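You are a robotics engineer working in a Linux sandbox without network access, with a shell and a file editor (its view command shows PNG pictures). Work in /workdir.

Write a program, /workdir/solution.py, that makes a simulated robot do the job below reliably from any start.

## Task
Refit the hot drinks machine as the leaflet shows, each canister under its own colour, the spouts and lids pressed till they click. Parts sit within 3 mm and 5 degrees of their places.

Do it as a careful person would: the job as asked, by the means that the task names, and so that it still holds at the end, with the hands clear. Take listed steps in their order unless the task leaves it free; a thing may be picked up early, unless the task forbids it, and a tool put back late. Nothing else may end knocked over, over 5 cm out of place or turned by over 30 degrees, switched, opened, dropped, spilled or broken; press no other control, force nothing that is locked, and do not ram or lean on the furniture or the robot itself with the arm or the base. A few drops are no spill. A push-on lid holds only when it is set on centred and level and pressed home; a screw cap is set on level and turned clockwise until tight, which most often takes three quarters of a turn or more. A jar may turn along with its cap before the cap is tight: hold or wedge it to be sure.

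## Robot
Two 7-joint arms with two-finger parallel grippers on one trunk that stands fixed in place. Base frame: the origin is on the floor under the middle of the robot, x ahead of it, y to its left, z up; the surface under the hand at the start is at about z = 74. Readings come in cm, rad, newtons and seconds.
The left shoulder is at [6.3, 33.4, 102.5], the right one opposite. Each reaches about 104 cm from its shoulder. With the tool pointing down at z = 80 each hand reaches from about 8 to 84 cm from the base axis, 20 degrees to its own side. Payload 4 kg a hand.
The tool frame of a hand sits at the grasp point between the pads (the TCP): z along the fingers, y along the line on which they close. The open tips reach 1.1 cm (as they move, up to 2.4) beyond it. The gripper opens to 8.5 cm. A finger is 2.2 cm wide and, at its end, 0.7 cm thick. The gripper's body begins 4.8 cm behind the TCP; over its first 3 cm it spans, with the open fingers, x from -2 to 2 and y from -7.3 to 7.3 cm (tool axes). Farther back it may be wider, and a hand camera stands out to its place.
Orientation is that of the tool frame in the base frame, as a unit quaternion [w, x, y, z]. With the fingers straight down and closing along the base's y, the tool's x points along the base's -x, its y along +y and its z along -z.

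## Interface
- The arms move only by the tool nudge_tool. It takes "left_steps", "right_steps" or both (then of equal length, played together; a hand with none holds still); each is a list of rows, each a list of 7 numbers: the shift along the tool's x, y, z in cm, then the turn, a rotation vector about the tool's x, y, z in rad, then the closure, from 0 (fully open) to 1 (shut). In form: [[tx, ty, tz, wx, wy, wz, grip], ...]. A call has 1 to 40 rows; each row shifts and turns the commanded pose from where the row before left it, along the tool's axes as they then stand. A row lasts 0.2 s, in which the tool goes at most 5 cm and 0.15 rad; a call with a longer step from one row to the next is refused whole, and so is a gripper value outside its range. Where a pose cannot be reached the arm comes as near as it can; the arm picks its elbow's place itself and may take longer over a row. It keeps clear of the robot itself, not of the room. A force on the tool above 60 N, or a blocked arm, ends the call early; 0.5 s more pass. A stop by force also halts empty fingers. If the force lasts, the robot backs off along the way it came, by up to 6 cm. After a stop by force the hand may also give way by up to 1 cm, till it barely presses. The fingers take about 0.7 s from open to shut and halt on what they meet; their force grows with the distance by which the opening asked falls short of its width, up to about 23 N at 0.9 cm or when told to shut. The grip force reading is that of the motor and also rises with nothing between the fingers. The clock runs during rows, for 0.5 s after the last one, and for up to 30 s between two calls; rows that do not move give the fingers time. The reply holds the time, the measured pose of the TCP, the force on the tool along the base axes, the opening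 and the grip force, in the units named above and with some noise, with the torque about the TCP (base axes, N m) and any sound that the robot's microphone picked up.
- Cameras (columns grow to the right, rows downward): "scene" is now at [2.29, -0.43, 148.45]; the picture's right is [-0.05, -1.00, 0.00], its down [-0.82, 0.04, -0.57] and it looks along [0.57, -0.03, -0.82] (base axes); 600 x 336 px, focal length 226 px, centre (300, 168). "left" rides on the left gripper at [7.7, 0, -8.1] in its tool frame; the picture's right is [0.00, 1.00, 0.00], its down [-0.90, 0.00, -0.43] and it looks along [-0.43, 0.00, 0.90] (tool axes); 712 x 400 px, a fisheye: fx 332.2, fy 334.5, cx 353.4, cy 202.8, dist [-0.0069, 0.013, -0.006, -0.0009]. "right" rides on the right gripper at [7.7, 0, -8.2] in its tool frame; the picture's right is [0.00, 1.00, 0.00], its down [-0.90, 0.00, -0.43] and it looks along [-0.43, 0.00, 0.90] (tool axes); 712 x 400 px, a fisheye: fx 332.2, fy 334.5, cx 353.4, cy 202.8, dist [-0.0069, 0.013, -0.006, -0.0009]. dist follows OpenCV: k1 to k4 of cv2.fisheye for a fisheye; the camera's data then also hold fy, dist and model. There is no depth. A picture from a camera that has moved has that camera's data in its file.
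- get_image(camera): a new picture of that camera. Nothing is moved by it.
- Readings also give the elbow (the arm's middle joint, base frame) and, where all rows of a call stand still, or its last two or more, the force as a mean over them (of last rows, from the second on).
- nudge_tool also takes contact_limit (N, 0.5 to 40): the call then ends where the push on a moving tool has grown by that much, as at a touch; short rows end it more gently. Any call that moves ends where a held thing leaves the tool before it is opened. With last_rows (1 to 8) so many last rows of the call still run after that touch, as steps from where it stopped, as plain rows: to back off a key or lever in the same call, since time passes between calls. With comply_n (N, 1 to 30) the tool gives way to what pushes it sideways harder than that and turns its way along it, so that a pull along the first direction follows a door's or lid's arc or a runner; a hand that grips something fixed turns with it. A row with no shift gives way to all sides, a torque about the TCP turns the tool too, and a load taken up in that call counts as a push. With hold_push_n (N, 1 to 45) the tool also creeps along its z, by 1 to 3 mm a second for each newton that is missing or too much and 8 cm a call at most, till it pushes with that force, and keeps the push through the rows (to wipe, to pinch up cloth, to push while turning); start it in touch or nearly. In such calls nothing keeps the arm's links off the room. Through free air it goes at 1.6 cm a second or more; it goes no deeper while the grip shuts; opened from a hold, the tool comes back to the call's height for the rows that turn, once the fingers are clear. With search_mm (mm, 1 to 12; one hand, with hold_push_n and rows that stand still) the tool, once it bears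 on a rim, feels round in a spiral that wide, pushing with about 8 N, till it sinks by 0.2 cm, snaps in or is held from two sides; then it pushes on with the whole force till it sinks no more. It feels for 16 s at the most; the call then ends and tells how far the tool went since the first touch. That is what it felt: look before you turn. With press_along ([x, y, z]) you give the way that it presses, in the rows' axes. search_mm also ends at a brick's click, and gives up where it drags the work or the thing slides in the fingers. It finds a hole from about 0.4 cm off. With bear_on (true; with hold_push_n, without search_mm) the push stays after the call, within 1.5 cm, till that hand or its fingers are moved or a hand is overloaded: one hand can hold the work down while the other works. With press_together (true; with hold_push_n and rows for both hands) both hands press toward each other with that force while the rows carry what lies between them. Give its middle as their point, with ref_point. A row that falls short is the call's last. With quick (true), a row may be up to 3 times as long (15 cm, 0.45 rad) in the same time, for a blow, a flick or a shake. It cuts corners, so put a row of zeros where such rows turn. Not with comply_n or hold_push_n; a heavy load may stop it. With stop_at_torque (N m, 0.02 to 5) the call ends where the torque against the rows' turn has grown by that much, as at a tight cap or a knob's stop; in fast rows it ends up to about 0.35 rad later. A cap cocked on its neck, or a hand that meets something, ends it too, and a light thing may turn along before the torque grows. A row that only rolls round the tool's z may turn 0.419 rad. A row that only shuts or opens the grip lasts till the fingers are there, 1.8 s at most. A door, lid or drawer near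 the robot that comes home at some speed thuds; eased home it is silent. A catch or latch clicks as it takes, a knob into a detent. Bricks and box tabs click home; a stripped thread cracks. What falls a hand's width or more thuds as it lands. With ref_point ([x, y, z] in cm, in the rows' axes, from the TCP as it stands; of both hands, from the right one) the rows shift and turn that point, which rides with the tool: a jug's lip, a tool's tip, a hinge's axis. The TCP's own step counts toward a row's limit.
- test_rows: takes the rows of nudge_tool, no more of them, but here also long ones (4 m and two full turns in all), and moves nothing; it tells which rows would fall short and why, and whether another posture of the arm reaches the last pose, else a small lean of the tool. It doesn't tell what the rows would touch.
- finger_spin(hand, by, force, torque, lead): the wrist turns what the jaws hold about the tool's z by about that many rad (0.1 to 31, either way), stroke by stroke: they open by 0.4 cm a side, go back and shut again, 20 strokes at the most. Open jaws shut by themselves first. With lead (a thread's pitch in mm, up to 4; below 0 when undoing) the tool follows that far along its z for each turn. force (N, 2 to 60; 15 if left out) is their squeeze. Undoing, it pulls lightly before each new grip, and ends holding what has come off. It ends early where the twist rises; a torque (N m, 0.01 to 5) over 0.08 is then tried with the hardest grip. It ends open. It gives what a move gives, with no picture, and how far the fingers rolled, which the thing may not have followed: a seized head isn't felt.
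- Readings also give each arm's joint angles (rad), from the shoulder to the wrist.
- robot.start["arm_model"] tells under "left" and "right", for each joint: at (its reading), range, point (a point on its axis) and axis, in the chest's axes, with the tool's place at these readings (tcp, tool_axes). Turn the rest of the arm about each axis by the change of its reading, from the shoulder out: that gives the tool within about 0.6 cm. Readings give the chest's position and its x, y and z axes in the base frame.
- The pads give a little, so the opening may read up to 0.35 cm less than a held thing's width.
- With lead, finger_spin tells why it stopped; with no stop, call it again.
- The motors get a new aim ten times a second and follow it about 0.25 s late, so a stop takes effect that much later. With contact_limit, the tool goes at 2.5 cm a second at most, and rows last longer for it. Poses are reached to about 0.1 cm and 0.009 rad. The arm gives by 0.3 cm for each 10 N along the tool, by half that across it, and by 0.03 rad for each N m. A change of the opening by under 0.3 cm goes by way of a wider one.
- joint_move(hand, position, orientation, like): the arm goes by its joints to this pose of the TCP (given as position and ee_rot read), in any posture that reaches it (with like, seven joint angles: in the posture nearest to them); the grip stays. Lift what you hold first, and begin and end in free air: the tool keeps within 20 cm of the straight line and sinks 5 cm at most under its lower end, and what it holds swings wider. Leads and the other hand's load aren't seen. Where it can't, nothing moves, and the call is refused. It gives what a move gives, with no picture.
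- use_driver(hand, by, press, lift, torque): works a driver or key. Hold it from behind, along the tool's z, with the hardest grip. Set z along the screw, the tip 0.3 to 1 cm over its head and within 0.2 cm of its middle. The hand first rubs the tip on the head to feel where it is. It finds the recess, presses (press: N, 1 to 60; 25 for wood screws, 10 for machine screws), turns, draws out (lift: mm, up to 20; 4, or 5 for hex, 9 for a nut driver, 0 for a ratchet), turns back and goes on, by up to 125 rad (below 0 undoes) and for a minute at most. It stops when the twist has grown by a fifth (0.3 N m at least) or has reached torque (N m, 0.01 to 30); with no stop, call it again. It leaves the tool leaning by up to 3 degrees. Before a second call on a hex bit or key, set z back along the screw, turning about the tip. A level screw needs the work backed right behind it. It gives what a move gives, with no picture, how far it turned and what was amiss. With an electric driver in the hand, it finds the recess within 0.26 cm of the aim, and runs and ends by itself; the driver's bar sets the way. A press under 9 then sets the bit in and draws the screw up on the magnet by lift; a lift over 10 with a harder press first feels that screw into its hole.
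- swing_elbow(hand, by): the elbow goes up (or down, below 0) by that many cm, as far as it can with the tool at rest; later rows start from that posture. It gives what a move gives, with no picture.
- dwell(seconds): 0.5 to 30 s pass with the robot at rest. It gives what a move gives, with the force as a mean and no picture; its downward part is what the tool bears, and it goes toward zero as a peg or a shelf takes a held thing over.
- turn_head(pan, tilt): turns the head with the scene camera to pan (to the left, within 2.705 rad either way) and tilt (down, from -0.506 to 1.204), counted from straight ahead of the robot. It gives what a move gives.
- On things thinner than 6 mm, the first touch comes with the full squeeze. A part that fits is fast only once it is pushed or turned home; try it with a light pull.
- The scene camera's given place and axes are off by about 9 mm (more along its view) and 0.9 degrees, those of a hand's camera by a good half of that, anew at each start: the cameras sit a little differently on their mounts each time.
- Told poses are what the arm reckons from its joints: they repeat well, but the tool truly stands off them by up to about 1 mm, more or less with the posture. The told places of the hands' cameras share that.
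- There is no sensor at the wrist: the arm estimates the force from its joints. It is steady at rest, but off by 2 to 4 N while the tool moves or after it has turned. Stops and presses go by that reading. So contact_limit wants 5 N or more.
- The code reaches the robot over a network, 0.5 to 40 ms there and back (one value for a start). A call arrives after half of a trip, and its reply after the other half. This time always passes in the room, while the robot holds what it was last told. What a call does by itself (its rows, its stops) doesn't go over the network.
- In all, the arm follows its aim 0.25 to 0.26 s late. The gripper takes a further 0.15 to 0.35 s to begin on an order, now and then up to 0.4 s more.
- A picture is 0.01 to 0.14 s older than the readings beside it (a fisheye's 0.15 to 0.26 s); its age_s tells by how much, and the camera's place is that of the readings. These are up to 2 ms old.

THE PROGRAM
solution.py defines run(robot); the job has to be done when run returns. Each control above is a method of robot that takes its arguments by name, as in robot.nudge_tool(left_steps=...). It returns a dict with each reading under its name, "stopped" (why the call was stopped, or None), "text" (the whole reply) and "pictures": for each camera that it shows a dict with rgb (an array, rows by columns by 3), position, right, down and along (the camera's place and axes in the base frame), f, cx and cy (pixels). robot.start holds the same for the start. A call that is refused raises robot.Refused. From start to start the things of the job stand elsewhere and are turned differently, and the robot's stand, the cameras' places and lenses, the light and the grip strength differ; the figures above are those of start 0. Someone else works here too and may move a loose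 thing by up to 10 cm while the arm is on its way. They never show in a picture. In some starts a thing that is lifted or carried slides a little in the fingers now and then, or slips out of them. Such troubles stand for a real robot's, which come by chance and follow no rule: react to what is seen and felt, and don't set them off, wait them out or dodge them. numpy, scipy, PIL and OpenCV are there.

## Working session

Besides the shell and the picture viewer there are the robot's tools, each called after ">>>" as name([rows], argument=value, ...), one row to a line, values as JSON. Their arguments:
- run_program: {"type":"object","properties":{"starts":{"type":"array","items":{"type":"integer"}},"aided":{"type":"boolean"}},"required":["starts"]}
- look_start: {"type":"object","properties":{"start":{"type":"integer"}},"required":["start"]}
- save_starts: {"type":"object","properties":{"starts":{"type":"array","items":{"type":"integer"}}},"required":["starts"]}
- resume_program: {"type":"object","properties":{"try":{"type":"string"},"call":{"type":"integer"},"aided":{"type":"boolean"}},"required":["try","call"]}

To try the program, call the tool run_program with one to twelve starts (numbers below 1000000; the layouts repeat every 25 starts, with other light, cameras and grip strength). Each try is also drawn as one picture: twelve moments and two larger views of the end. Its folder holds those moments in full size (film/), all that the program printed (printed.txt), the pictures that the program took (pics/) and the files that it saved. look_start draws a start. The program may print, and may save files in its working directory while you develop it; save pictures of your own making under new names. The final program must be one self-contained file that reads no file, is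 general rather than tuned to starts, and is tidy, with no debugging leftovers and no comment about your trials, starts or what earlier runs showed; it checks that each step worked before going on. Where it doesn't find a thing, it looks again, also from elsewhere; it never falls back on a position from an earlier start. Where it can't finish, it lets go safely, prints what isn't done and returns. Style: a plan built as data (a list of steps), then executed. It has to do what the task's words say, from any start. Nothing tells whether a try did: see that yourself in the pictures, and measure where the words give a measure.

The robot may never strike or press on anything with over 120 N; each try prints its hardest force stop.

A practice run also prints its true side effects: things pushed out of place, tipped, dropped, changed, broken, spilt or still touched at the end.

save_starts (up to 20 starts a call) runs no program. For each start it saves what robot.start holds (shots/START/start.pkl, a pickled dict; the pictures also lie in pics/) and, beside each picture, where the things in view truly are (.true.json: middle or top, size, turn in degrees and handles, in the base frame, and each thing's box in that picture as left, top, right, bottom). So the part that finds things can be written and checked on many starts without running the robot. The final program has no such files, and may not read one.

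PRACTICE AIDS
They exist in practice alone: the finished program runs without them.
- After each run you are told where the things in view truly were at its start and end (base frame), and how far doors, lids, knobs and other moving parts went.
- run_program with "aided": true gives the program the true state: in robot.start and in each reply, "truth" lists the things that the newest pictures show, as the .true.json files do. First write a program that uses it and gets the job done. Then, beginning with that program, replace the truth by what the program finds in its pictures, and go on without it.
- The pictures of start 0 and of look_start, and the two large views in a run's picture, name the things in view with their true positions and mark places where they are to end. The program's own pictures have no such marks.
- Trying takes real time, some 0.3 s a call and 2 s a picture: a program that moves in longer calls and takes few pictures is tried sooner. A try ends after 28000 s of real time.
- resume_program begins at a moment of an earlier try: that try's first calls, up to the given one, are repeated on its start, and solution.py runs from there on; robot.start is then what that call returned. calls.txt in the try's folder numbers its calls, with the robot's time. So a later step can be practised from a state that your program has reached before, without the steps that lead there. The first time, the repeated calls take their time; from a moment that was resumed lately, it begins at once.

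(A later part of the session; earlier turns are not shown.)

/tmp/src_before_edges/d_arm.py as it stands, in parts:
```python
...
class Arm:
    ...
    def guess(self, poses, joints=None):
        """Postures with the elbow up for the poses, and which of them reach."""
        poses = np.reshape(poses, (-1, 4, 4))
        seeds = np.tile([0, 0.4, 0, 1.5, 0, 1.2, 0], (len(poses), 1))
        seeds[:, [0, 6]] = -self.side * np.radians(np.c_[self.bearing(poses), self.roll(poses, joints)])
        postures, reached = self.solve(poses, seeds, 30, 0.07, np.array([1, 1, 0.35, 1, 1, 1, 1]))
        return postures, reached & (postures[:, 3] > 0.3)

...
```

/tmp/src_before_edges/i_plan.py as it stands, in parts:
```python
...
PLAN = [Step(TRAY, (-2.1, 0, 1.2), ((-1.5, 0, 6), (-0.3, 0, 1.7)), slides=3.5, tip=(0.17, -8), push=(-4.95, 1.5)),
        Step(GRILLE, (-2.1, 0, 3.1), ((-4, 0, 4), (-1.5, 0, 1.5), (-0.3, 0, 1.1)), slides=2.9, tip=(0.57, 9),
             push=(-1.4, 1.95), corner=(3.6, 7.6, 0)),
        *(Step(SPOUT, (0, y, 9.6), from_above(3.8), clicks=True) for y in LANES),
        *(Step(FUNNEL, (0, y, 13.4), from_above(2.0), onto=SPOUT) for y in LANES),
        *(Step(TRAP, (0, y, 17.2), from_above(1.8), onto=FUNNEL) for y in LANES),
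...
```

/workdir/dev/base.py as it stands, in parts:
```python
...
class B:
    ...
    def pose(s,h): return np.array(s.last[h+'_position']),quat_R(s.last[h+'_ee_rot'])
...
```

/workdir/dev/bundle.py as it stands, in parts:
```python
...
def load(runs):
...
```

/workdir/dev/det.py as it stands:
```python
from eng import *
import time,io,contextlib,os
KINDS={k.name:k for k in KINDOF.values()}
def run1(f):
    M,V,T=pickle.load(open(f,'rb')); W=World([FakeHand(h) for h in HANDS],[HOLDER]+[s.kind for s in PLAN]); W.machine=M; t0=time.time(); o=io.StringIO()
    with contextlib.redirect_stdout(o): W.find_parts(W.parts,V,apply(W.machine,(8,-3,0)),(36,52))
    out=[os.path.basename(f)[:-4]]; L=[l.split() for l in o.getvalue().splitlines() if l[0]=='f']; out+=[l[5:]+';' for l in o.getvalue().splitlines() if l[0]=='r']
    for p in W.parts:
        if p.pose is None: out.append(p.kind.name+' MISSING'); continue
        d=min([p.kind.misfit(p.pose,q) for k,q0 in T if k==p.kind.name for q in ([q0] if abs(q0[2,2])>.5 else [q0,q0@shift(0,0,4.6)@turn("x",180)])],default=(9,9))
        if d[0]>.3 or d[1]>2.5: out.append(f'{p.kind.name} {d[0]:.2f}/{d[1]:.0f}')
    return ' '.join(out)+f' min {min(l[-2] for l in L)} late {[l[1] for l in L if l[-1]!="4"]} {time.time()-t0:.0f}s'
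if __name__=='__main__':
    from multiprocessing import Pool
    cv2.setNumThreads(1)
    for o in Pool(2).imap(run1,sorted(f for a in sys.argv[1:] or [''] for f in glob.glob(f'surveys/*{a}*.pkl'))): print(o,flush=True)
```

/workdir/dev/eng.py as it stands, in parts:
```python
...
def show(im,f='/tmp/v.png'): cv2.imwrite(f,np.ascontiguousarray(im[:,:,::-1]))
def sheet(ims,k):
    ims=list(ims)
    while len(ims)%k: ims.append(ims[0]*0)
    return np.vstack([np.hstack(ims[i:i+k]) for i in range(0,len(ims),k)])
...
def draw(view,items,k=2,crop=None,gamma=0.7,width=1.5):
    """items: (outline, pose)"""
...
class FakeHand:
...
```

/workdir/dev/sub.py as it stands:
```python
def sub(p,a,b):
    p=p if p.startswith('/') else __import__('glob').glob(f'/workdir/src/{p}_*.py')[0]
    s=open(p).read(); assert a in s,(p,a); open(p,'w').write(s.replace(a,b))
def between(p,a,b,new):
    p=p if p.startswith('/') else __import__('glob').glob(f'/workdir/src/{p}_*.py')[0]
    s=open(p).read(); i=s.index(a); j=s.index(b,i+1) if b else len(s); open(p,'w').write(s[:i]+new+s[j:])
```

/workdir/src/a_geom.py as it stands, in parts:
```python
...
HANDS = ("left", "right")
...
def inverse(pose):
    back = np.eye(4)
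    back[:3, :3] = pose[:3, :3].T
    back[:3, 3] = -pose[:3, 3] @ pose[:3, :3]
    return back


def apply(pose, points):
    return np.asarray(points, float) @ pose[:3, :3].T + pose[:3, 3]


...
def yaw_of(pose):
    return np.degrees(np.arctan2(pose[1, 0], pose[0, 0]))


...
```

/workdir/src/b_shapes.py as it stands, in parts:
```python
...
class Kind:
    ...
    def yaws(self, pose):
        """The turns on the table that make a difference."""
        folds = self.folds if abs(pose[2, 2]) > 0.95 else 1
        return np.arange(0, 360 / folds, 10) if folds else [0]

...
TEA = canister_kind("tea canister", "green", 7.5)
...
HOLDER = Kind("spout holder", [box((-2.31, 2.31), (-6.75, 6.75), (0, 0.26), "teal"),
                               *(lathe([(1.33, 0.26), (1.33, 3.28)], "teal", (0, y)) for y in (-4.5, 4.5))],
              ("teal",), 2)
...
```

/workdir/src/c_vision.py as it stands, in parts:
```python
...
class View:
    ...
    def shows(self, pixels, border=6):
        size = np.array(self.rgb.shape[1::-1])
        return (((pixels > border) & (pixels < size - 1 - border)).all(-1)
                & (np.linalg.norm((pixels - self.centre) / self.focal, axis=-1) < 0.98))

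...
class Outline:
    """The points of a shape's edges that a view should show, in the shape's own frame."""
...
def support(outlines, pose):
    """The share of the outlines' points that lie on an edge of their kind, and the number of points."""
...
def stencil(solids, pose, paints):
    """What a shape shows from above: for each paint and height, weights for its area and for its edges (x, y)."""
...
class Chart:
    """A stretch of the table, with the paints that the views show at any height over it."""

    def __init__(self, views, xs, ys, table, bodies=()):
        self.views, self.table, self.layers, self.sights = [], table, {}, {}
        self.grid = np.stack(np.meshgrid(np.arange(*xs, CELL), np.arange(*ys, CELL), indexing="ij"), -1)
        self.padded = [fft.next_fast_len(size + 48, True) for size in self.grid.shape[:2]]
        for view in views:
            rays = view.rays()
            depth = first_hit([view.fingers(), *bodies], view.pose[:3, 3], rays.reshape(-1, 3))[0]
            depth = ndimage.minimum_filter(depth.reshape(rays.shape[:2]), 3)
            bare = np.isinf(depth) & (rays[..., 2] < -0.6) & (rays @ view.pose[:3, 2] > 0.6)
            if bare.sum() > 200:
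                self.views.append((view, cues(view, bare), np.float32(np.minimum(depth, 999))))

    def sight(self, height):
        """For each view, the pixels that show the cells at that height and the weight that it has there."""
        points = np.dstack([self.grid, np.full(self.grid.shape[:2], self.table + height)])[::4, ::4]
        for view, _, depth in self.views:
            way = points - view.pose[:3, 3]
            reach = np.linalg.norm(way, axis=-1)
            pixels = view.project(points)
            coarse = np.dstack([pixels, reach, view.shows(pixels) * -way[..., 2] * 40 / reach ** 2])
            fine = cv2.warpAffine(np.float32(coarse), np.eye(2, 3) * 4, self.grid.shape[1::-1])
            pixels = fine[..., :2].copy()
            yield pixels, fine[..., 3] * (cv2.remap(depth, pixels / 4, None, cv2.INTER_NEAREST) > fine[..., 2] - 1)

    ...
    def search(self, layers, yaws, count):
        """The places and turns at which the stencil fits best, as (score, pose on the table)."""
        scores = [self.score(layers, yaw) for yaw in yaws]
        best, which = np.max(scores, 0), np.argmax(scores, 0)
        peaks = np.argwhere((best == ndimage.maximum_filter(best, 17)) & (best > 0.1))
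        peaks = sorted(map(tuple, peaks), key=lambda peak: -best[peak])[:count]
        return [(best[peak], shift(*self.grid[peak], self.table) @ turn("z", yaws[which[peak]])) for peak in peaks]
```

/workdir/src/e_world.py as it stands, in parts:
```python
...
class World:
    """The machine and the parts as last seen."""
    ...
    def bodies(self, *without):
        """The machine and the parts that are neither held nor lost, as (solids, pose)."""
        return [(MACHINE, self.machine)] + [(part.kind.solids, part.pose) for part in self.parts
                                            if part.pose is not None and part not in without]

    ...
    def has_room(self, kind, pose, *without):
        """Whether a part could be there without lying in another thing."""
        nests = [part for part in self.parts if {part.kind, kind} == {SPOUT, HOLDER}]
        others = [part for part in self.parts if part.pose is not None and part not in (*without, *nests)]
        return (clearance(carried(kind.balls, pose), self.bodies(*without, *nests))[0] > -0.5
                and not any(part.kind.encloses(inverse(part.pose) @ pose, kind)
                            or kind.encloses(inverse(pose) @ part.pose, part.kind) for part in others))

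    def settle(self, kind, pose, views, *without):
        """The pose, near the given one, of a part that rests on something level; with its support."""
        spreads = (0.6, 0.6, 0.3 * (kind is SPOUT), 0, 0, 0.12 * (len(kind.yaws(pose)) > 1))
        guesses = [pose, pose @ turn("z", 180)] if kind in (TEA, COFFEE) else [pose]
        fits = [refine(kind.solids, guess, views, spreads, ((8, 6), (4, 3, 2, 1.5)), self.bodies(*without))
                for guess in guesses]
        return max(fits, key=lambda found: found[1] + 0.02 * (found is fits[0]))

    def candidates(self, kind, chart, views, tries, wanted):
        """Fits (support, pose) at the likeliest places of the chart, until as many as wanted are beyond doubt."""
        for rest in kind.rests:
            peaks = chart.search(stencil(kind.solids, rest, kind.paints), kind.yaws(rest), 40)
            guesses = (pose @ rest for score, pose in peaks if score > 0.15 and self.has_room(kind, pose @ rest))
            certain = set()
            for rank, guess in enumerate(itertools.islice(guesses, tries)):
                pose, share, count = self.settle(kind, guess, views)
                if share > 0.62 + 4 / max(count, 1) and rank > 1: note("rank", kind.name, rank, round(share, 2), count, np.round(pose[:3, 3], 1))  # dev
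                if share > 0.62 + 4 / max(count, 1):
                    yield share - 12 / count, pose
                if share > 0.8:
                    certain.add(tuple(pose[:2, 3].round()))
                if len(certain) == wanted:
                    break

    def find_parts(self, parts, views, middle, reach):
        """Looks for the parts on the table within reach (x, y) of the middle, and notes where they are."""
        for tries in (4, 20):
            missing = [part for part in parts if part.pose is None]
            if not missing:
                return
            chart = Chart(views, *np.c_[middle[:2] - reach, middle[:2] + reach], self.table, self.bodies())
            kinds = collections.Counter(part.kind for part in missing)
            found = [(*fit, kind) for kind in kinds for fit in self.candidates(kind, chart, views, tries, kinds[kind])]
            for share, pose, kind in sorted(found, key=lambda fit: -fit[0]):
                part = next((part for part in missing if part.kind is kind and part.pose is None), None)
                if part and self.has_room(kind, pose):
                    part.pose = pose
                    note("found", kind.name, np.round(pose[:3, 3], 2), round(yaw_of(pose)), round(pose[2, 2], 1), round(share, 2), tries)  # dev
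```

```bash
cd /workdir; cat src/f_planner.py src/g_grasps.py
```

```text
# ---------------------------------------------------------------- ways through the room

class Pilot:
    """Finds viewpoints and free ways for the hands."""

    def __init__(self, world):
        self.world = world

    def obstacles(self, *without):
        unseen = [(UNSEEN, self.world.machine)] if self.world.worktop is None else []
        return [(self.world.room, self.world.machine), *self.world.bodies(*without), *unseen]

    def arm_is_clear(self, hand, postures, poses, obstacles, now=False):
        """Whether the links stay off the room, and the arm off its own foot and the other arm (now, or parked)."""
        other = self.world.other(hand)
        rest = other.joints if now else other.parked
        links = hand.arm.links(postures)
        ours = np.concatenate([links[:, 7:], carried(HAND_BULK, poses)], 1)
        theirs = np.r_[other.arm.links(rest)[0], carried(HAND_BULK, other.arm.forward(rest)[0])[0]]
        for moving, still in ((ours[:, 13:], links[0, :7]), (ours, theirs)):
            gaps = np.linalg.norm(moving[:, :, None, :3] - still[:, :3], axis=-1) - moving[..., 3:] - still[:, 3]
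            if gaps.min() < (1 if now else 2):
                return False
        return clearance(links[:, 7:], obstacles).min() > 0.5

    def detours(self, start, goal):
        """Corners of ways between two places that rise, cross (in front of the machine if need be) and sink."""
        machine, table = self.world.machine, self.world.table
        a, b = start[:3, 3], goal[:3, 3]
        top = max(a[2], b[2])
        ways = [(0 if min(a[2], b[2]) > table + 16 or np.linalg.norm(a - b) < 9 else 45, [])]
        for level in {max(top, table + height) for height in (18, 25, 33, 41, 49, 56)}:
            ends = apply(inverse(machine), [a, b])
            middles = [[ends.mean(0)], [(ends[:, 0].max(), max(ends[:, 1], key=abs), 0)]]
            middles += [[(min(x, ends[k, 0]), ends[k, 1], 0) for k in which]
                        for x in (-3, -15) for which in ((0,), (1,), (0, 1))]
            for middle, rise, sink in itertools.product(middles, (1, 0.3, 0), (1, 0.3, 0)):
                corners = [(*a[:2], a[2] + rise * (level - a[2])),
                           *[(*point[:2], level) for point in apply(machine, middle)],
                           (*b[:2], b[2] + sink * (level - b[2]))]
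                low = [(1 - share) * max(0, table + 18 - end[2]) for share, end in ((rise, a), (sink, b))]
                ways.append((1.5 * sum(low), corners))
        found = {}
        for penalty, corners in ways:
            points = np.array([a, *corners, b])
            legs = np.linalg.norm(np.diff(points, axis=0), axis=1)
            corners = points[1:-1][(legs[:-1] > 0.5) & (np.linalg.norm(points[1:-1] - b, axis=1) > 0.5)]
            found.setdefault(corners.round().tobytes(), (penalty + legs.sum(), corners))
        return [corners for _, corners in sorted(found.values(), key=lambda way: way[0])]

    def routes(self, hand, start, joints, goal, balls, obstacles, now=False):
        """Free ways from start to goal, each with the posture in which it ends."""
        roll = hand.arm.roll(start, joints) - wrap(hand.arm.bearing(goal) - hand.arm.bearing(start))
        spins = wrap(heading_of(goal) - heading_of(start)) + np.array([-360, 0, 360])
        spins = sorted(spins[abs(roll + spins) < 215], key=lambda spin: abs(spin) + 15 * max(0, abs(roll + spin) - 175))
        ends = clearance(carried(balls, [start, goal]), obstacles)
        ways = self.detours(start, goal)
        for wanted in (2.5, 1.0):
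            failures = dict.fromkeys(spins, 0)
            for corners, spin in itertools.product(ways, spins):
                if failures[spin] > 5:
                    continue
                poses = sweep(start, goal, corners, spin)
                if not hand.arm.within_reach(poses).all():
                    continue
                away = np.linalg.norm(poses[:, None, :3, 3] - [start[:3, 3], goal[:3, 3]], axis=-1)
                needed = np.minimum(wanted, (ends + 0.2 * np.maximum(0, away - 5)).min(1)) - 0.15
                if all((clearance(carried(balls[::every], poses), obstacles, wanted) >= needed).all() for every in (12, 1)):
                    postures = hand.arm.track(poses, joints)
                    if postures is not None and self.arm_is_clear(hand, postures, poses, obstacles, now):
                        yield poses, postures[-1]
                    failures[spin] += 1

    def better_posture(self, hand, balls, obstacles):
        """The posture with the elbow up, if the arm has wandered far from it and has room to go back."""
        (best,), (reached,) = hand.arm.guess(hand.pose, hand.joints)
        if reached and abs(hand.joints[2]) > abs(best[2]) + 0.5:
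            postures = np.linspace(hand.joints, best, 12)
            poses = hand.arm.forward(postures)[0]
            gaps = clearance(carried(balls, poses), obstacles)
            if gaps.min() > 2 and self.arm_is_clear(hand, postures, poses, obstacles, now=True):
                return best
        return None

    def reachable(self, hand, poses, obstacles):
        """Which of the poses the arm can take, clear of everything."""
        poses = np.array(poses)
        postures, good = hand.arm.guess(poses)
        for k in np.flatnonzero(good):
            good[k] = self.arm_is_clear(hand, postures[k:k + 1], poses[k:k + 1], obstacles[:2])
        return good

    def viewpoints(self, hand, eye, target, heading):
        """Poses that show the target, those closest to the wished-for eye and heading first."""
        inward = unit(np.r_[hand.arm.points[1, :2] - eye[:2], 0])
        wishes = []
        for pull, rise, swing, lean in itertools.product((0, 8, 16, 26, 38), (0, 10), (0, -25, 25), (-20, 0, 20, 40)):
            pose = shift(*eye + pull * inward + (0, 0, rise)) @ pointing(heading + swing, lean) @ shift(*-CAMERA)
            x, y, z = apply(inverse(pose), target) - CAMERA
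            off_centre = np.hypot((np.degrees(np.arctan2(-x, z)) - 20) / 14, np.degrees(np.arctan2(y, z)) / 24)
            if off_centre < 2:
                wishes.append((pull / 10 + rise / 8 + abs(swing) / 25 + abs(lean) / 60 + off_centre ** 2, pose))
        poses = np.array([pose for _, pose in sorted(wishes, key=lambda wish: wish[0])]).reshape(-1, 4, 4)
        obstacles = self.obstacles()
        for batch in np.array_split(poses, len(poses) // 12 + 1) if len(poses) else ():
            free = clearance(carried(hand_balls(WIDEST), batch), obstacles) > 2.5
            yield from batch[free & self.reachable(hand, batch, obstacles)]
# ---------------------------------------------------------------- grasps and moves

LEANS = (0, 8, 16, 24, 32, 38, 44, 50, 58, 70, 90, 110, 122, 135, 148, 164, 180)
BITES = (2.0, 1.4, 1.05, 0.75, 0.5, 0.25, 0.0)  # how far the fingertips reach past the point between the pads
LIFT = ((0, 0, 6), (0, 0, 1.5))
HOVER = 7.0


@dataclass(eq=False)
class Grasp:
    tool: np.ndarray  # the TCP in the part's frame
    point: tuple  # the point between the pads
    width: float
    cost: float = 0.0


@dataclass(eq=False)
class Stance:
    """A hand at a part that stands somewhere."""

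    hand: Hand
    grasp: Grasp
    tool: np.ndarray
    way: np.ndarray  # poses of the tool by which the part comes in, the outermost first
    opening: float  # of the jaws when they come or go
    joints: np.ndarray  # at the outermost pose
    cost: float

    @property
    def part(self):
        return self.tool @ inverse(self.grasp.tool)


@dataclass(eq=False)
class Move:
    part: Part
    pick: Stance
    place: Stance
    final: bool = True

    @property
    def cost(self):
        return self.pick.cost + self.place.cost + self.pick.grasp.cost


@functools.lru_cache(maxsize=None)
def grasps(kind):
    """All the ways to hold a part of that kind."""
    found = []
    for grip in kind.grips:
        (low, high), options = grip.heights, []
        face = np.array([(x, 0, z) for x in np.linspace(-1, 1, 21) * grip.half_length for z in np.arange(low, high, 0.05)])
        for lean, bite in itertools.product(sorted({wrap(way * lean) for lean in LEANS for way in (1, -1)}), BITES):
            level = high - 0.5 if abs(lean) <= 90 else low + 0.3
            tips = shift(0, 0, level) @ pointing(0, lean) @ shift(0, 0, bite)
            across, _, along = apply(inverse(tips), face).T
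            covered = face[(abs(across) < 1.1) & (along < 0), 2]
            cover = np.ptp(covered) if len(covered) else 0
            cost = grip.dislike + 2 * max(0, 1.5 - cover) ** 2 + 0.2 * (BITES[0] - bite)
            for flip in ((0, 180) if kind.folds == 1 or grip.x else (0,)) if cover > 0.5 else ():
                tool = shift(grip.x) @ turn("z", grip.heading + flip) @ tips @ shift(0, 0, -fingertip(grip.width))
                options.append(Grasp(tool, (grip.x, 0, level), grip.width, cost))
        gaps = clearance(carried(hand_balls(round(grip.width + 0.7, 1)), [grasp.tool for grasp in options]),
                         [(kind.solids, np.eye(4))])
        found += [grasp for grasp, gap in zip(options, gaps) if gap > 0.16]
    return found


def lean_cost(pose, grasp):
    lean = np.degrees(np.arccos(np.clip(-(pose @ grasp.tool)[2, 2], -1, 1)))
    return lean / 60 + (lean / 50) ** 4 if lean < 72 else np.inf


def posture_cost(arm, joints):
    """Dislike of joints near their ends, a stretched elbow and a straight wrist."""
    slack = np.minimum(joints - arm.low, arm.high - joints).min(-1)
    return (4 * np.maximum(0, 0.3 - slack) + 3 * np.maximum(0, 0.7 - joints[..., 3])
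            + 3 * np.maximum(0, 0.35 - abs(joints[..., 5])) + 0.3 * abs(joints[..., 2]))


class Planner(Pilot):
    """Chooses which hand takes which part how, and where to."""

    def __init__(self, world):
        super().__init__(world)
        self.failures, self.known = [], {}

    def ease(self, kind, grasp, tools, way, obstacles):
        """For each pose of the hand at a part: the dislike of how tight it is there, and how wide to open."""
        width, offsets = round(grasp.width, 1), np.array([shift(*offset) for offset in way])
        costs, openings = np.full(len(tools), np.inf), np.zeros(len(tools))
        shut = hand_balls(width)
        for k in np.flatnonzero(clearance(carried(shut[::6], tools), obstacles, 0.2) > 0.1):
            path = np.concatenate([offsets, (offsets[:-1] + offsets[1:]) / 2, [np.eye(4)]]) @ tools[k]
            if clearance(carried(shut, path), obstacles, 0.2).min() < 0.1:
                continue
            back = tools[k] @ np.array([shift(0, 0, -depth) for depth in (0, 1.5, 3.5, HOVER)])
            for play, dislike in ((2.0, 0), (1.1, 0.4), (0.7, 1.2)) if width else ((0, 0),):
                balls = hand_balls(round(min(width + play, WIDEST), 1))
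                bulk = clearance(carried(balls[balls[:, 3] > 0], back), obstacles, 1.2).min()
                pads = clearance(carried(balls[balls[:, 3] == 0], back), obstacles, 0.5).min()
                own = clearance(carried(balls, grasp.tool), [(kind.solids, np.eye(4))], 0.3)[0] if play > 1.5 else 1
                cost = dislike + 1.2 * (1.2 - bulk) + 1.5 * (0.5 - pads)
                if min(bulk, pads, own) > 0.15 and cost < costs[k]:
                    costs[k], openings[k] = cost, width + play
                    if cost < 0.4:
                        break
        return costs, openings

    def stances(self, kind, pose, grasp, way, obstacles, hands):
        """For each of the hands that can hold the part so at that pose, its best stance."""
        way = np.array(way, float) @ self.world.machine[:3, :3].T
        tools = pose @ kind.symmetries @ grasp.tool
        tools = tools[(tools[:, 2, 2] < -0.3) & np.any([hand.arm.within_reach(tools) for hand in hands], 0)]
        costs, openings = self.ease(kind, grasp, tools, way, obstacles)
        tools, openings, costs = (values[np.isfinite(costs)] for values in (tools, openings, costs))
        costs = costs + [lean_cost(tool @ inverse(grasp.tool), grasp) + abs(heading_of(tool)) / 400 for tool in tools]
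        best = {}
        for hand in hands if len(tools) else ():
            poses = np.stack([shift(*way[0]) @ tools, tools, tools @ shift(0, 0, -HOVER)], 1)
            joints, reached = hand.arm.guess(poses)
            joints, reached = joints.reshape(-1, 3, 7), reached.reshape(-1, 3)
            total = costs + posture_cost(hand.arm, joints).max(1) + np.maximum(0, -hand.arm.side * tools[:, 1, 3]) / 60
            total += [sum(1.5 for name, tool in self.failures if name == hand.name
                          and np.all(np.array(apart(tool, each)) < (1.5, 12))) for each in tools]
            good = reached.all(1) & (np.ptp(joints, axis=1).max(1) < 1.2)
            for k in sorted(np.flatnonzero(good), key=total.__getitem__):
                if self.arm_is_clear(hand, joints[k], poses[k], obstacles):
                    best[hand] = Stance(hand, grasp, tools[k], np.array([shift(*offset) for offset in way]) @ tools[k],
                                        openings[k], joints[k, 0], total[k])
                    break
        return best

    def stances_of(self, part, pose, way, grasp):
        """The stances at a part as if it stood at the pose, remembered while one plan is made."""
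        key = part, pose.tobytes(), grasp, way
            self.known[key] = self.stances(part.kind, pose, grasp, way, self.obstacles(part), self.world.hands)

    def transfer(self, part, start, way_out, goal, way_in, limit):
        """The best move of a part from the start to the goal in one grasp, if one costs less than the limit."""
        kind, best, blocked = part.kind, None, 0
        floors = {grasp: grasp.cost + sum(min(lean_cost(pose @ symmetry, grasp) for symmetry in kind.symmetries[::3])
                                          for pose in (start, goal)) for grasp in grasps(kind)}
        ends = [(start, way_out), (goal, way_in)]
        known, new = ends if start is part.pose else ends[::-1]
        for grasp in sorted(floors, key=floors.get):
            if floors[grasp] + 0.9 > limit or blocked > 3:
                break
            for hand, first in self.stances_of(part, *known, grasp).items():
                second = first.cost + grasp.cost < limit and self.stances_of(part, *new, grasp).get(hand)
                move = second and (Move(part, first, second) if start is part.pose else Move(part, second, first))
                if move and move.cost < limit:
                    balls = np.r_[hand_balls(round(grasp.width, 1)), carried(kind.balls, inverse(grasp.tool))[0]]
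                    if next(self.routes(hand, move.pick.way[0], move.pick.joints, move.place.way[0], balls,
                                        self.obstacles(part)), None):
                        best, limit = move, move.cost - 0.15
                    else:
                        blocked += 1
        return best

    def spots(self, part, near, shunned=()):
        """Poses at which the part could be put down with room around it, the handiest first."""
        world, kind = self.world, part.kind
        others = world.bodies(part) + [(world.room[1:], world.machine)]
        grid = apply(world.machine, np.c_[np.mgrid[-24:24:2, -50:50:2].reshape(2, -1).T, np.zeros(1200)])
        grid = grid[(grid[:, :2] @ world.worktop[:, :2].T + world.worktop[:, 2]).max(1) < 0]
        for point in shunned:
            grid = grid[np.linalg.norm(grid[:, :2] - point[:2], axis=1) > 17]
        columns = np.dstack([grid[:, None] + [(0, 0, 0.2), (0, 0, 1.5), (0, 0, 11.5)], np.zeros((len(grid), 3))])
        room = clearance(columns, others, 20) - np.hypot(*kind.balls[:, :2].T).max()
        costs = np.linalg.norm(grid[:, :2] - near[:2], axis=1) / 20 + np.maximum(0, 7 - room) / 1.5
        turns = np.array([turn("z", yaw + yaw_of(world.machine)) @ rest
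                          for rest in kind.rests[:2] for yaw in kind.yaws(rest)[::6]])
        chosen = []
        for k in np.argsort(costs):
            if room[k] > -4 and len(chosen) < 6 and all(np.linalg.norm(grid[k] - spot) > 9 for spot in chosen):
                poses = shift(*grid[k]) @ turns
                poses = poses[clearance(carried(kind.balls, poses), others) > 1]
                chosen += [grid[k]] * bool(len(poses))
                yield from poses

    def put_aside(self, part, way_out, limit, step=None, shunned=()):
        """The best move of a part to a free spot; given a step, to one from which it can be fitted."""
        world, options = self.world, []
        near = (part.pose[:3, 3] + world.machine[:3, 3]) / 2 - (10, 0, 0) if step else part.pose[:3, 3]
        for spot in self.spots(part, near, shunned):
            first = self.transfer(part, part.pose, way_out, spot, LIFT, limit)
            second = first and step and self.transfer(part, spot, LIFT, step.goal(world), step.way, limit)
            if first and (second or not step):
                first.final = False
                options.append((first.cost + (second.cost if second else 0), first))
                if len(options) == 4:
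                    break
        return min(options, key=lambda option: option[0], default=(np.inf, None))

    def can_hold(self, part, pose, way, without=()):
        """Whether the part has room at the pose, and some hand can hold it there."""
        others = [(other.kind.solids, other.pose) for other in self.world.loose if other not in (part, *without)]
        if pose is not part.pose:
            path = [pose @ shift(*offset) for offset in (*way, (0, 0, 0))]
            if clearance(carried(part.kind.balls, path), others).min() < 0.2:
                return False
        return any(self.stances(part.kind, pose, grasp, way, self.obstacles(part, *without), self.world.hands)
                   for grasp in sorted(grasps(part.kind), key=lambda grasp: lean_cost(pose, grasp) + grasp.cost))

    def is_free(self, part, tool, opening):
        """Whether the open hand can go to that pose at a part without meeting anything else."""
        path = tool @ np.array([shift(0, 0, -depth) for depth in (0, 1.5, 3.5)])
        return clearance(carried(hand_balls(round(min(opening, WIDEST), 1)), path), self.obstacles(part)).min() > -0.05

    def is_hemmed_in(self, hand):
        return clearance(carried(hand.balls(), hand.pose), self.obstacles())[0] < 1

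    def restance(self, hand, pose, way):
        """The stance at which the hand sets down its load as it holds it now."""
        return self.stances(hand.load.kind, pose, hand.grasp, way, self.obstacles(), [hand]).get(hand)

    def pusher(self, part, step, without=()):
        """The best stance at which shut fingers have pushed a part home, if there is one."""
        (x, z), options = step.push, []
        way = ((-step.slides - 1.6, 0, 4), (-step.slides - 1.3, 0, step.tip[0]))
        for roll, lean in itertools.product((0, -16, 16, -28, 28), (14, 20, 26, 32, 38)):
            tool = shift(x, 0, z) @ turn("x", roll) @ pointing(0, lean) @ shift(0, 0, -fingertip(0))
            push = Grasp(tool, (x, 0, z), 0, abs(roll) / 10 + abs(lean - 32) / 12)
            options += self.stances(part.kind, step.home(self.world), push, way, self.obstacles(part, *without),
                                    self.world.hands).values()
        return min(options, key=lambda stance: stance.cost + stance.grasp.cost, default=None)

    def can_seat(self, part, step, without=()):
        return (self.can_hold(part, step.goal(self.world), step.way, without)
                and (not step.push or self.pusher(part, step, without) is not None))

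    def plan(self, parts, step):
        """The next move toward a step: a part to its seat, to a better place first, or a neighbour out of the way."""
        world, goal, self.known = self.world, step.goal(self.world), {}
        ways = {part: step.way if apart(part.pose, goal)[0] < 4 else LIFT for part in parts}
        free = [part for part in parts if self.can_seat(part, step) and self.can_hold(part, part.pose, ways[part])]
        for limit in (9, 20):
            direct = [self.transfer(part, part.pose, ways[part], goal, step.way, limit) for part in free]
            options = [(move.cost, move) for move in direct if move]
            if all(cost > 5.5 for cost, _ in options):
                options += [self.put_aside(part, ways[part], limit, step) for part in free]
            _, move = min(options, key=lambda option: option[0], default=(np.inf, None))
            if move:
                return move
        for part, at_seat in itertools.product(parts, (True, False)):
            balls = carried(part.kind.balls, goal if at_seat else part.pose)
            others = sorted((other for other in world.loose if other is not part and other.kind.grips),
                            key=lambda other: clearance(balls, [(other.kind.solids, other.pose)], 30))
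            count = next((count for count in range(4) if (self.can_seat(part, step, others[:count]) if at_seat else
                                                          self.can_hold(part, part.pose, ways[part], others[:count]))), 0)
            if count:
                _, move = self.put_aside(others[count - 1], LIFT, 12, shunned=(goal[:3, 3], part.pose[:3, 3]))
                if move:
                    return move
        raise Trouble(f"no way to take the {step.kind.name} to its place")
```

```bash
cd /workdir; cat > /tmp/ed.py <<'EOF'
from sub import *
sub('c','''    """A stretch of the table, with the paints that the views show at any height over it."""

    def __init__(self, views, xs, ys, table, bodies=()):
        self.views, self.table, self.layers, self.sights = [], table, {}, {}
''','''    """A stretch of the table, with the paints that the views show at any height over it.

    The higher the bias, the less a view counts where it looks at a slant."""

    def __init__(self, views, xs, ys, table, bodies=(), bias=4):
        self.views, self.table, self.bias, self.layers = [], table, bias, {}
''')
sub('c','''view.shows(pixels) * -way[..., 2] * 40 / reach ** 2])''','''view.shows(pixels) * (-way[..., 2] / reach) ** self.bias * 40 / reach])''')
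sub('e','''        for tries in (4, 20):
''','''        for bias, tries in ((4, 4), (1, 16), (4, 12)):
''')
sub('e','''self.table, self.bodies())
''','''self.table, self.bodies(), bias)
''')
sub('e','''                if share > 0.62 + 4 / max(count, 1):
                    yield''','''                if share > 0.62 + 4 / max(count, 1) and abs(pose[2, 3] - guess[2, 3]) < 1.2:
                    yield''')
EOF
dev/py /tmp/ed.py; cat dev/py; time dev/py dev/det.py
```

```text
#!/bin/bash
cd /workdir/dev; OMP_NUM_THREADS=1 PYTHONPATH=$PYTHONPATH:/workdir/dev exec python3 "$@"
python3.13: can't open file '/workdir/dev/dev/det.py': [Errno 2] No such file or directory

real	0m0.025s
user	0m0.004s
sys	0m0.021s
```

```bash
cd /workdir; time dev/py det.py
```

```text
010_start1 coffee canister 3 0.89 715 [83.5 17.4 73.9]; min 0.75 late [] 10s
011_start17 min 0.73 late [] 9s
011_start18 chute 2 0.94 620 [42.2 42.9 74. ]; min 0.72 late [] 11s
011_start2 min 0.72 late [] 10s
011_start20 min 0.7 late [] 9s
011_start22 min 0.75 late ['chute'] 13s
011_start4 chute 2 0.93 676 [60.9 42.3 74. ]; min 0.75 late ['chute'] 13s
011_start5 tea canister 3 0.64 885 [80.3 31.4 74.1]; tea canister MISSING min 0.64 late [] 19s
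011_start7 chute 2 0.74 595 [47.4 66.6 74. ]; spout 7 0.76 234 [45.8 23.3 74. ]; min 0.71 late ['spout'] 20s
011_start8 min 0.73 late [] 11s
011_start9 min 0.72 late [] 11s
013_start0 min 0.72 late [] 12s
013_start16 min 0.7 late [] 9s
013_start3 min 0.73 late [] 9s
013_start6 min 0.75 late ['spout'] 16s
014_start25 lid 0.30/0 min 0.75 late [] 10s
014_start29 min 0.73 late ['chute'] 10s
014_start30 chute 2 0.9 628 [35.  20.2 73.9]; min 0.62 late [] 10s
014_start31 min 0.76 late ['spout'] 16s
014_start32 spout 11 0.7 231 [45.8 23.4 74.1]; spout 10 0.65 181 [31.9 49.5 78.7]; min 0.65 late ['spout'] 18s
014_start33 min 0.7 late [] 10s
014_start43 tea canister 0.31/0 min 0.74 late [] 10s
014_start44 funnel 2 0.83 992 [48.   0.1 73.9]; spout 2 0.9 320 [ 54.9 -11.6  73.9]; min 0.75 late ['spout'] 15s
real	2m25.908s
user	4m20.711s
sys	0m16.553s
```

```bash
cd /workdir; cat > /tmp/d5.py <<'EOF'
from eng import *
M,V,T=pickle.load(open('surveys/011_start5.pkl','rb'))
W=World([FakeHand(h) for h in HANDS],[HOLDER]+[s.kind for s in PLAN]); W.machine=M
W.find_parts(W.parts,V,apply(W.machine,(8,-3,0)),(36,52))
for k,q in T: print(k,np.round(q[:3,3],1),round(yaw_of(q)))
q=[q for k,q in T if k=='tea canister'][0]
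print(W.settle(TEA,q,V)[1:], W.has_room(TEA,q))
for i,v in enumerate(V):
    o=[Outline(TEA.solids,q,v,W.bodies())]; print(i,support(o,q))
EOF
dev/py /tmp/d5.py; grep -n "^def " dev/eng.py
```

```text
rank tea canister 3 0.64 885 [80.3 31.4 74.1]
found chute [35.   20.28 74.06] 101 1.0 0.92 4
found spout [ 56.47 -15.89  74.07] 0 1.0 0.91 4
found drip tray [ 37.78 -20.43  74.06] -3 1.0 0.9 4
found lid [43.99 23.27 74.06] 103 1.0 0.89 4
found lid [59.14 21.78 74.06] 74 1.0 0.89 4
found coffee canister [80.37 31.41 74.06] -5 1.0 0.88 4
found steam trap [ 47.06 -16.84  74.06] 0 1.0 0.87 4
found chute [32.73 32.71 74.06] -2 1.0 0.85 4
found steam trap [ 61.76 -35.65  74.06] 0 1.0 0.83 4
found grille [38.46  0.53 74.06] 18 1.0 0.82 4
found funnel [ 50.06 -33.74  74.06] 0 1.0 0.76 4
found funnel [ 56.45 -22.9   74.06] 0 1.0 0.76 4
found spout holder [ 65.15 -22.43  74.06] 0 1.0 0.74 4
found spout [ 65.08 -26.92  74.6 ] 0 1.0 0.64 4
funnel [ 56.4 -22.9  74. ] 176
steam trap [ 47.  -16.9  74. ] -4
tea canister [83.5  9.2 74. ] -174
chute [35.  20.3 74. ] 100
funnel [ 50.  -33.8  74. ] -38
steam trap [ 61.6 -35.7  74. ] 86
coffee canister [80.4 31.4 74. ] -6
chute [32.7 32.8 74. ] -1
drip tray [ 37.7 -20.5  74. ] -3
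grille [38.4  0.6 74. ] -162
spout [ 56.4 -15.9  74. ] 32
lid [59.2 21.8 74. ] 74
spout [ 65.  -27.   74.6] 0
lid [44.  23.4 74. ] 103
spout holder [ 65.  -22.5  74. ] 0
(np.float64(0.8161993943148693), 428) True
0 (np.float64(0.8296853385084522), 101)
1 (np.float64(0.0), 0)
2 (np.float64(0.8806001776205296), 102)
3 (np.float64(0.0), 0)
4 (np.float64(0.0), 0)
5 (np.float64(0.0), 0)
6 (np.float64(0.45901695914117985), 85)
7 (np.float64(0.0), 0)
8 (np.float64(0.0), 0)
9 (np.float64(0.7635966275957167), 94)
10 (np.float64(0.0), 0)
11 (np.float64(0.4666367160900516), 48)
4:def note(*a): print(*a)
5:def truth(*a): return ''
6:def show(im,f='/tmp/v.png'): cv2.imwrite(f,np.ascontiguousarray(im[:,:,::-1]))
7:def sheet(ims,k):
11:def oldviews(run,X=None):
20:def draw(view,items,k=2,crop=None,gamma=0.7,width=1.5):
35:def pose_of(d,h):
37:def startviews(s):
41:def unpack(r):
44:def loadlog(run):
80:def logviews(run):
92:def calibrated(run,n=12):
99:def surveyed(run):
103:def truths(V):
110:def truepose(t):
116:def shottruth(s):
122:def runworld(run):
129:def tposes(v,kind): return [truepose(t)[1] for t in v.truth or [] if KINDOF.get(t['name']) is kind]
130:def wire(view,bodies,k=2,gamma=.6):
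138:def snapshots(run):
143:def restore(run,call,robot=None):
152:def snapshot(*a): pass
```

```bash
cd /workdir; cat > /tmp/d5.py <<'EOF'
from eng import *
M,V,T=pickle.load(open('surveys/011_start5.pkl','rb'))
W=World([FakeHand(h) for h in HANDS],[HOLDER]+[s.kind for s in PLAN]); W.machine=M
mid=apply(W.machine,(8,-3,0)); reach=np.array((36,52))
q=[q for k,q in T if k=='tea canister'][0]
print(apply(inverse(M),q[:3,3]), mid, yaw_of(M))
for bias in (1,4,6):
    ch=Chart(V,*np.c_[mid[:2]-reach,mid[:2]+reach],W.table,W.bodies(),bias)
    for s,p in ch.search(stencil(TEA.solids,np.eye(4),TEA.paints),TEA.yaws(np.eye(4)),6): print(bias,round(s,2),np.round(p[:3,3],1),round(yaw_of(p)),W.has_room(TEA,p))
ims=[cv2.resize(draw(V[i],[],1) if 0 else V[i].rgb,None,fx=1,fy=1) for i in (0,2,6,9)]
show(sheet(ims,2))
EOF
dev/py /tmp/d5.py
```

```text
[31.749  9.074 -0.057] [59.733 -2.962 74.057] 0.11417760440071952
1 0.25 [87.   9.5 74.1] 40 True
1 0.24 [83.5 10.  74.1] -10 True
1 0.2 [76.   5.8 74.1] 180 False
1 0.19 [86.  40.8 74.1] 0 True
1 0.18 [ 41.7 -52.   74.1] 0 True
1 0.17 [80.5 32.3 74.1] 180 True
4 0.23 [87.   9.5 74.1] 40 True
4 0.2 [83.7  9.3 74.1] -20 True
4 0.2 [ 41.7 -52.   74.1] 0 True
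4 0.19 [76.   5.8 74.1] 180 False
4 0.19 [80.5 32.  74.1] 180 True
4 0.19 [78.  31.5 74.1] 160 True
6 0.2 [ 41.7 -52.   74.1] 0 True
6 0.2 [87.   9.5 74.1] 40 True
6 0.19 [80.5 32.  74.1] 180 True
6 0.19 [77.7 31.5 74.1] 160 True
6 0.19 [81.2 11.  74.1] 100 True
6 0.19 [76.  45.8 74.1] 0 True
```

View /tmp/v.png

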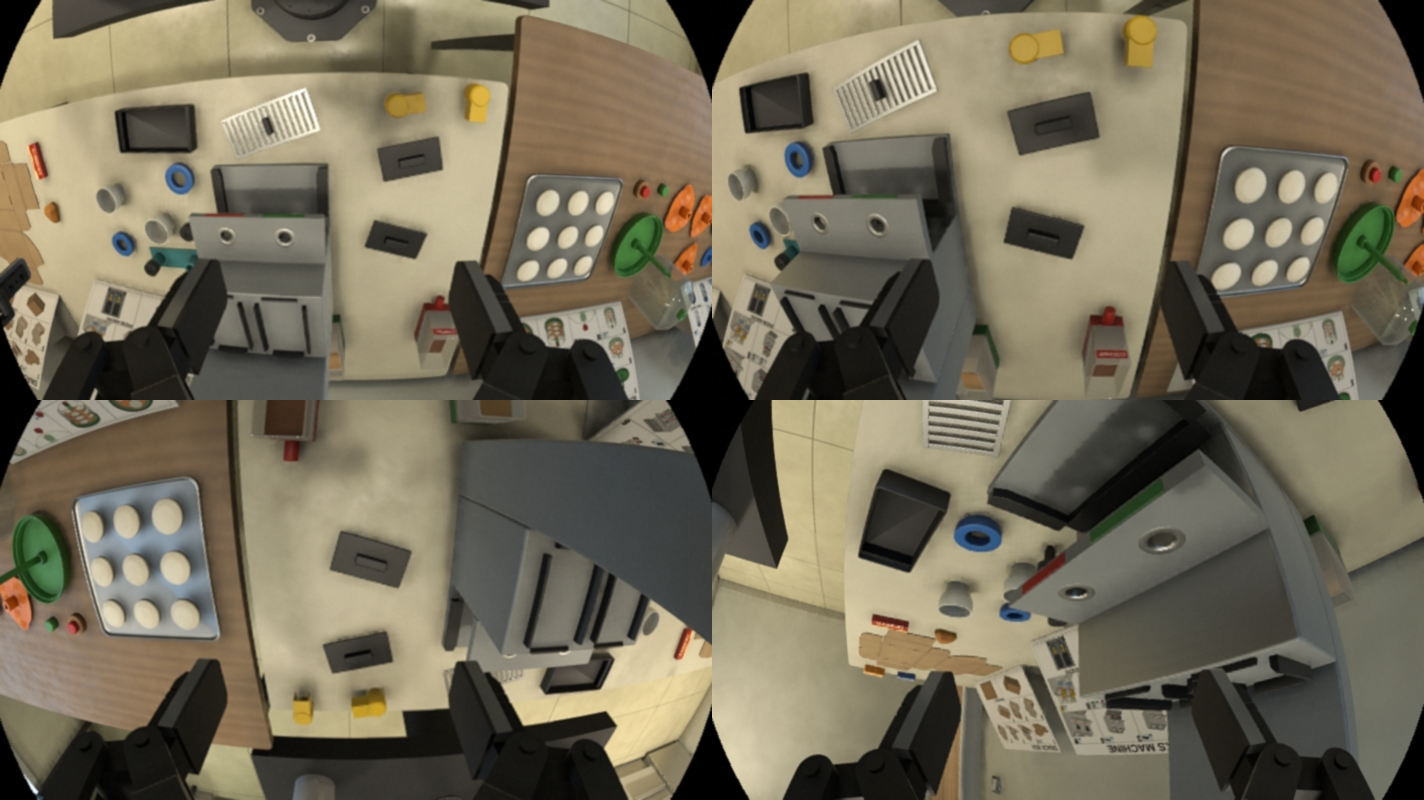

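```bash
cd /workdir; ls runs/014; ls runs/014/* | head -30; cat dev/verdict.py; cat dev/rec.py
```

```text
"""true end state of each run against the seats, troubles, and what the notes measured"""
import sys,glob,re,pickle,numpy as np,os
SEAT={'drip tray':[(-2.1,0,2.5)],'drip grille':[(-2.1,0,4.1)],'whipper spout':[(0,y,11.9) for y in (4.4,-4.4)],'mixing funnel':[(0,y,15.6) for y in (4.4,-4.4)],'steam trap':[(0,y,18.1) for y in (4.4,-4.4)],
'tea canister':[(8.8,4.4,24.8)],'coffee canister':[(8.8,-4.4,24.8)],'powder chute':[(1.2,y,20.5) for y in (4.4,-4.4)],'canister lid':[(10.15,y,30.8) for y in (4.4,-4.4)]}
for d in sorted({d for a in sys.argv[1:] if a[0]!='-' for d in glob.glob(f'/workdir/runs/{a}*')},key=lambda d:(d.split('_')[0],int(d.split('start')[1].split('_')[0]))):
    N=open(d+'/notes.txt').read().split('\n'); name=os.path.basename(d)
    m=[float(x) for x in re.findall(r'-?\d+\.\d*',next(l for l in N if ' machine [' in l).split('machine')[1])[:2]]; M=np.array([round(m[0]-1.8)+1.8,round(m[1]/5)*5,74])
    log=pickle.load(open(d+'/log.pkl','rb'))[1]; last={}
    for n,k,r in log:
        for t in (r.get('truth') or []) if isinstance(r,dict) else []:
            for j,s in enumerate(SEAT.get(t['name'],[])):
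                e=np.array(t['centre'])-M-s
                if np.linalg.norm(e)<1.5: last[t['name'],j]=(e,t['tilt'],(t['yaw']+180)%180-90)
    bad=[f"{k[0]}{k[1]} {np.round(e,1)} tilt{t}" for k,(e,t,y) in last.items() if np.linalg.norm(e)>0.24 or t>1 or (k[0].split()[1] not in('spout','funnel','trap') and abs(y)>3)]
    c=lambda w:sum(w in l for l in N)
    print(name,f'seated {len(last)}',bad,f"moves {c(' move ')} felt {c(' felt ')} slid {c(' slid')}",open(d+'/printed.txt').read().strip().split('\n')[-1].split('{')[0])
    for l in N:
        if 'TROUBLE' in l or 'moved?' in l: print('     ',l[:130])


# ---- development recorder
import pickle as _pickle, time as _time, traceback as _traceback
_run = run
def note(*a):
    with open('notes.txt', 'a') as f: print('%4.0f #%d' % (RECORDER.now, len(RECORDER.log)), *a, file=f)
_NAMES = {'drip tray':'drip tray','drip grille':'grille','whipper spout':'spout','mixing funnel':'funnel','steam trap':'steam trap','tea canister':'tea canister','coffee canister':'coffee canister','powder chute':'chute','canister lid':'lid','spout holder':'spout holder'}
def truth(kind, pose):
    best = None
    c = apply(pose, (-1.35 * ('canister' in kind.name) + 1.2 * (kind.name == 'chute'), 0, {'drip tray':1.3,'grille':1,'spout':2.3,'funnel':2.2,'steam trap':.9,'chute':2.2,'lid':1.25}.get(kind.name, 5.25)))
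    for t in RECORDER.truth:
        if _NAMES.get(t['name']) == kind.name:
            d = c - t['centre']
            if best is None or np.linalg.norm(d) < np.linalg.norm(best[0]): best = d, t
    if best is None: return ''
    return 'ERR %.2f %.2f %.2f yaw %.0f tilt %d' % (*best[0], wrap((yaw_of(pose) - best[1]['yaw'] - 90) * kind.folds) / max(1, kind.folds), best[1]['tilt'])
def snapshot(job):
    w = job.world
    with open('worlds.pkl', 'ab') as f:
        _pickle.dump(dict(call=len(RECORDER.log), machine=w.machine, worktop=w.worktop, leaflet=w.room[-1].corners[0, 0], parts=[(p.kind.name, p.pose, p.step and PLAN.index(p.step)) for p in w.parts],
            hands=[dict(pose=h.pose, joints=h.joints, mount=h.mount, opening=h.opening, closure=h.closure, load=h.load and w.parts.index(h.load), grasp=h.grasp and (h.grasp.tool, h.grasp.point, h.grasp.width)) for h in w.hands], failures=job.planner.failures), f)
class _Recorder:
    truth = []
    def __init__(s, robot): s._r = robot; s.start = robot.start; s.Refused = robot.Refused; s.log = []; s.spent = {}
    def __getattr__(s, name):
        def call(**k):
            t = _time.time()
            try: r = getattr(s._r, name)(**k)
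            except s._r.Refused as e: s.log.append((name, k, ('refused', str(e)))); raise
            s.spent[name] = s.spent.get(name, 0) + _time.time() - t
            s.log.append((name, k, r))
            if name == 'get_image': s.truth = r.get('truth') or []
            if 'time_s' in r: s.now = r['time_s']
            return r
        return call
def run(robot):
    np.set_printoptions(suppress=True, linewidth=200, precision=3)
    global RECORDER
    rec = RECORDER = _Recorder(robot); t = _time.time(); rec.now = 0
    try: _run(rec)
    except Exception: _traceback.print_exc(); print(_traceback.format_exc())
    print('real %.0f s, sim %.0f s, calls %d' % (_time.time() - t, rec.now, len(rec.log)), {k: round(v) for k, v in rec.spent.items()})
    def pack(r):
        if not isinstance(r, dict) or not r.get('pictures'): return r
        return {**r, 'pictures': {c: {**p, 'rgb': cv2.imencode('.png', np.asarray(p['rgb'], np.uint8))[1]} for c, p in r['pictures'].items()}}
    _pickle.dump((pack(robot.start), [(n, k, pack(r)) for n, k, r in rec.log]), open('log.pkl', 'wb'))ls: cannot access 'runs/014': No such file or directory
ls: cannot access 'runs/014/*': No such file or directory
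```

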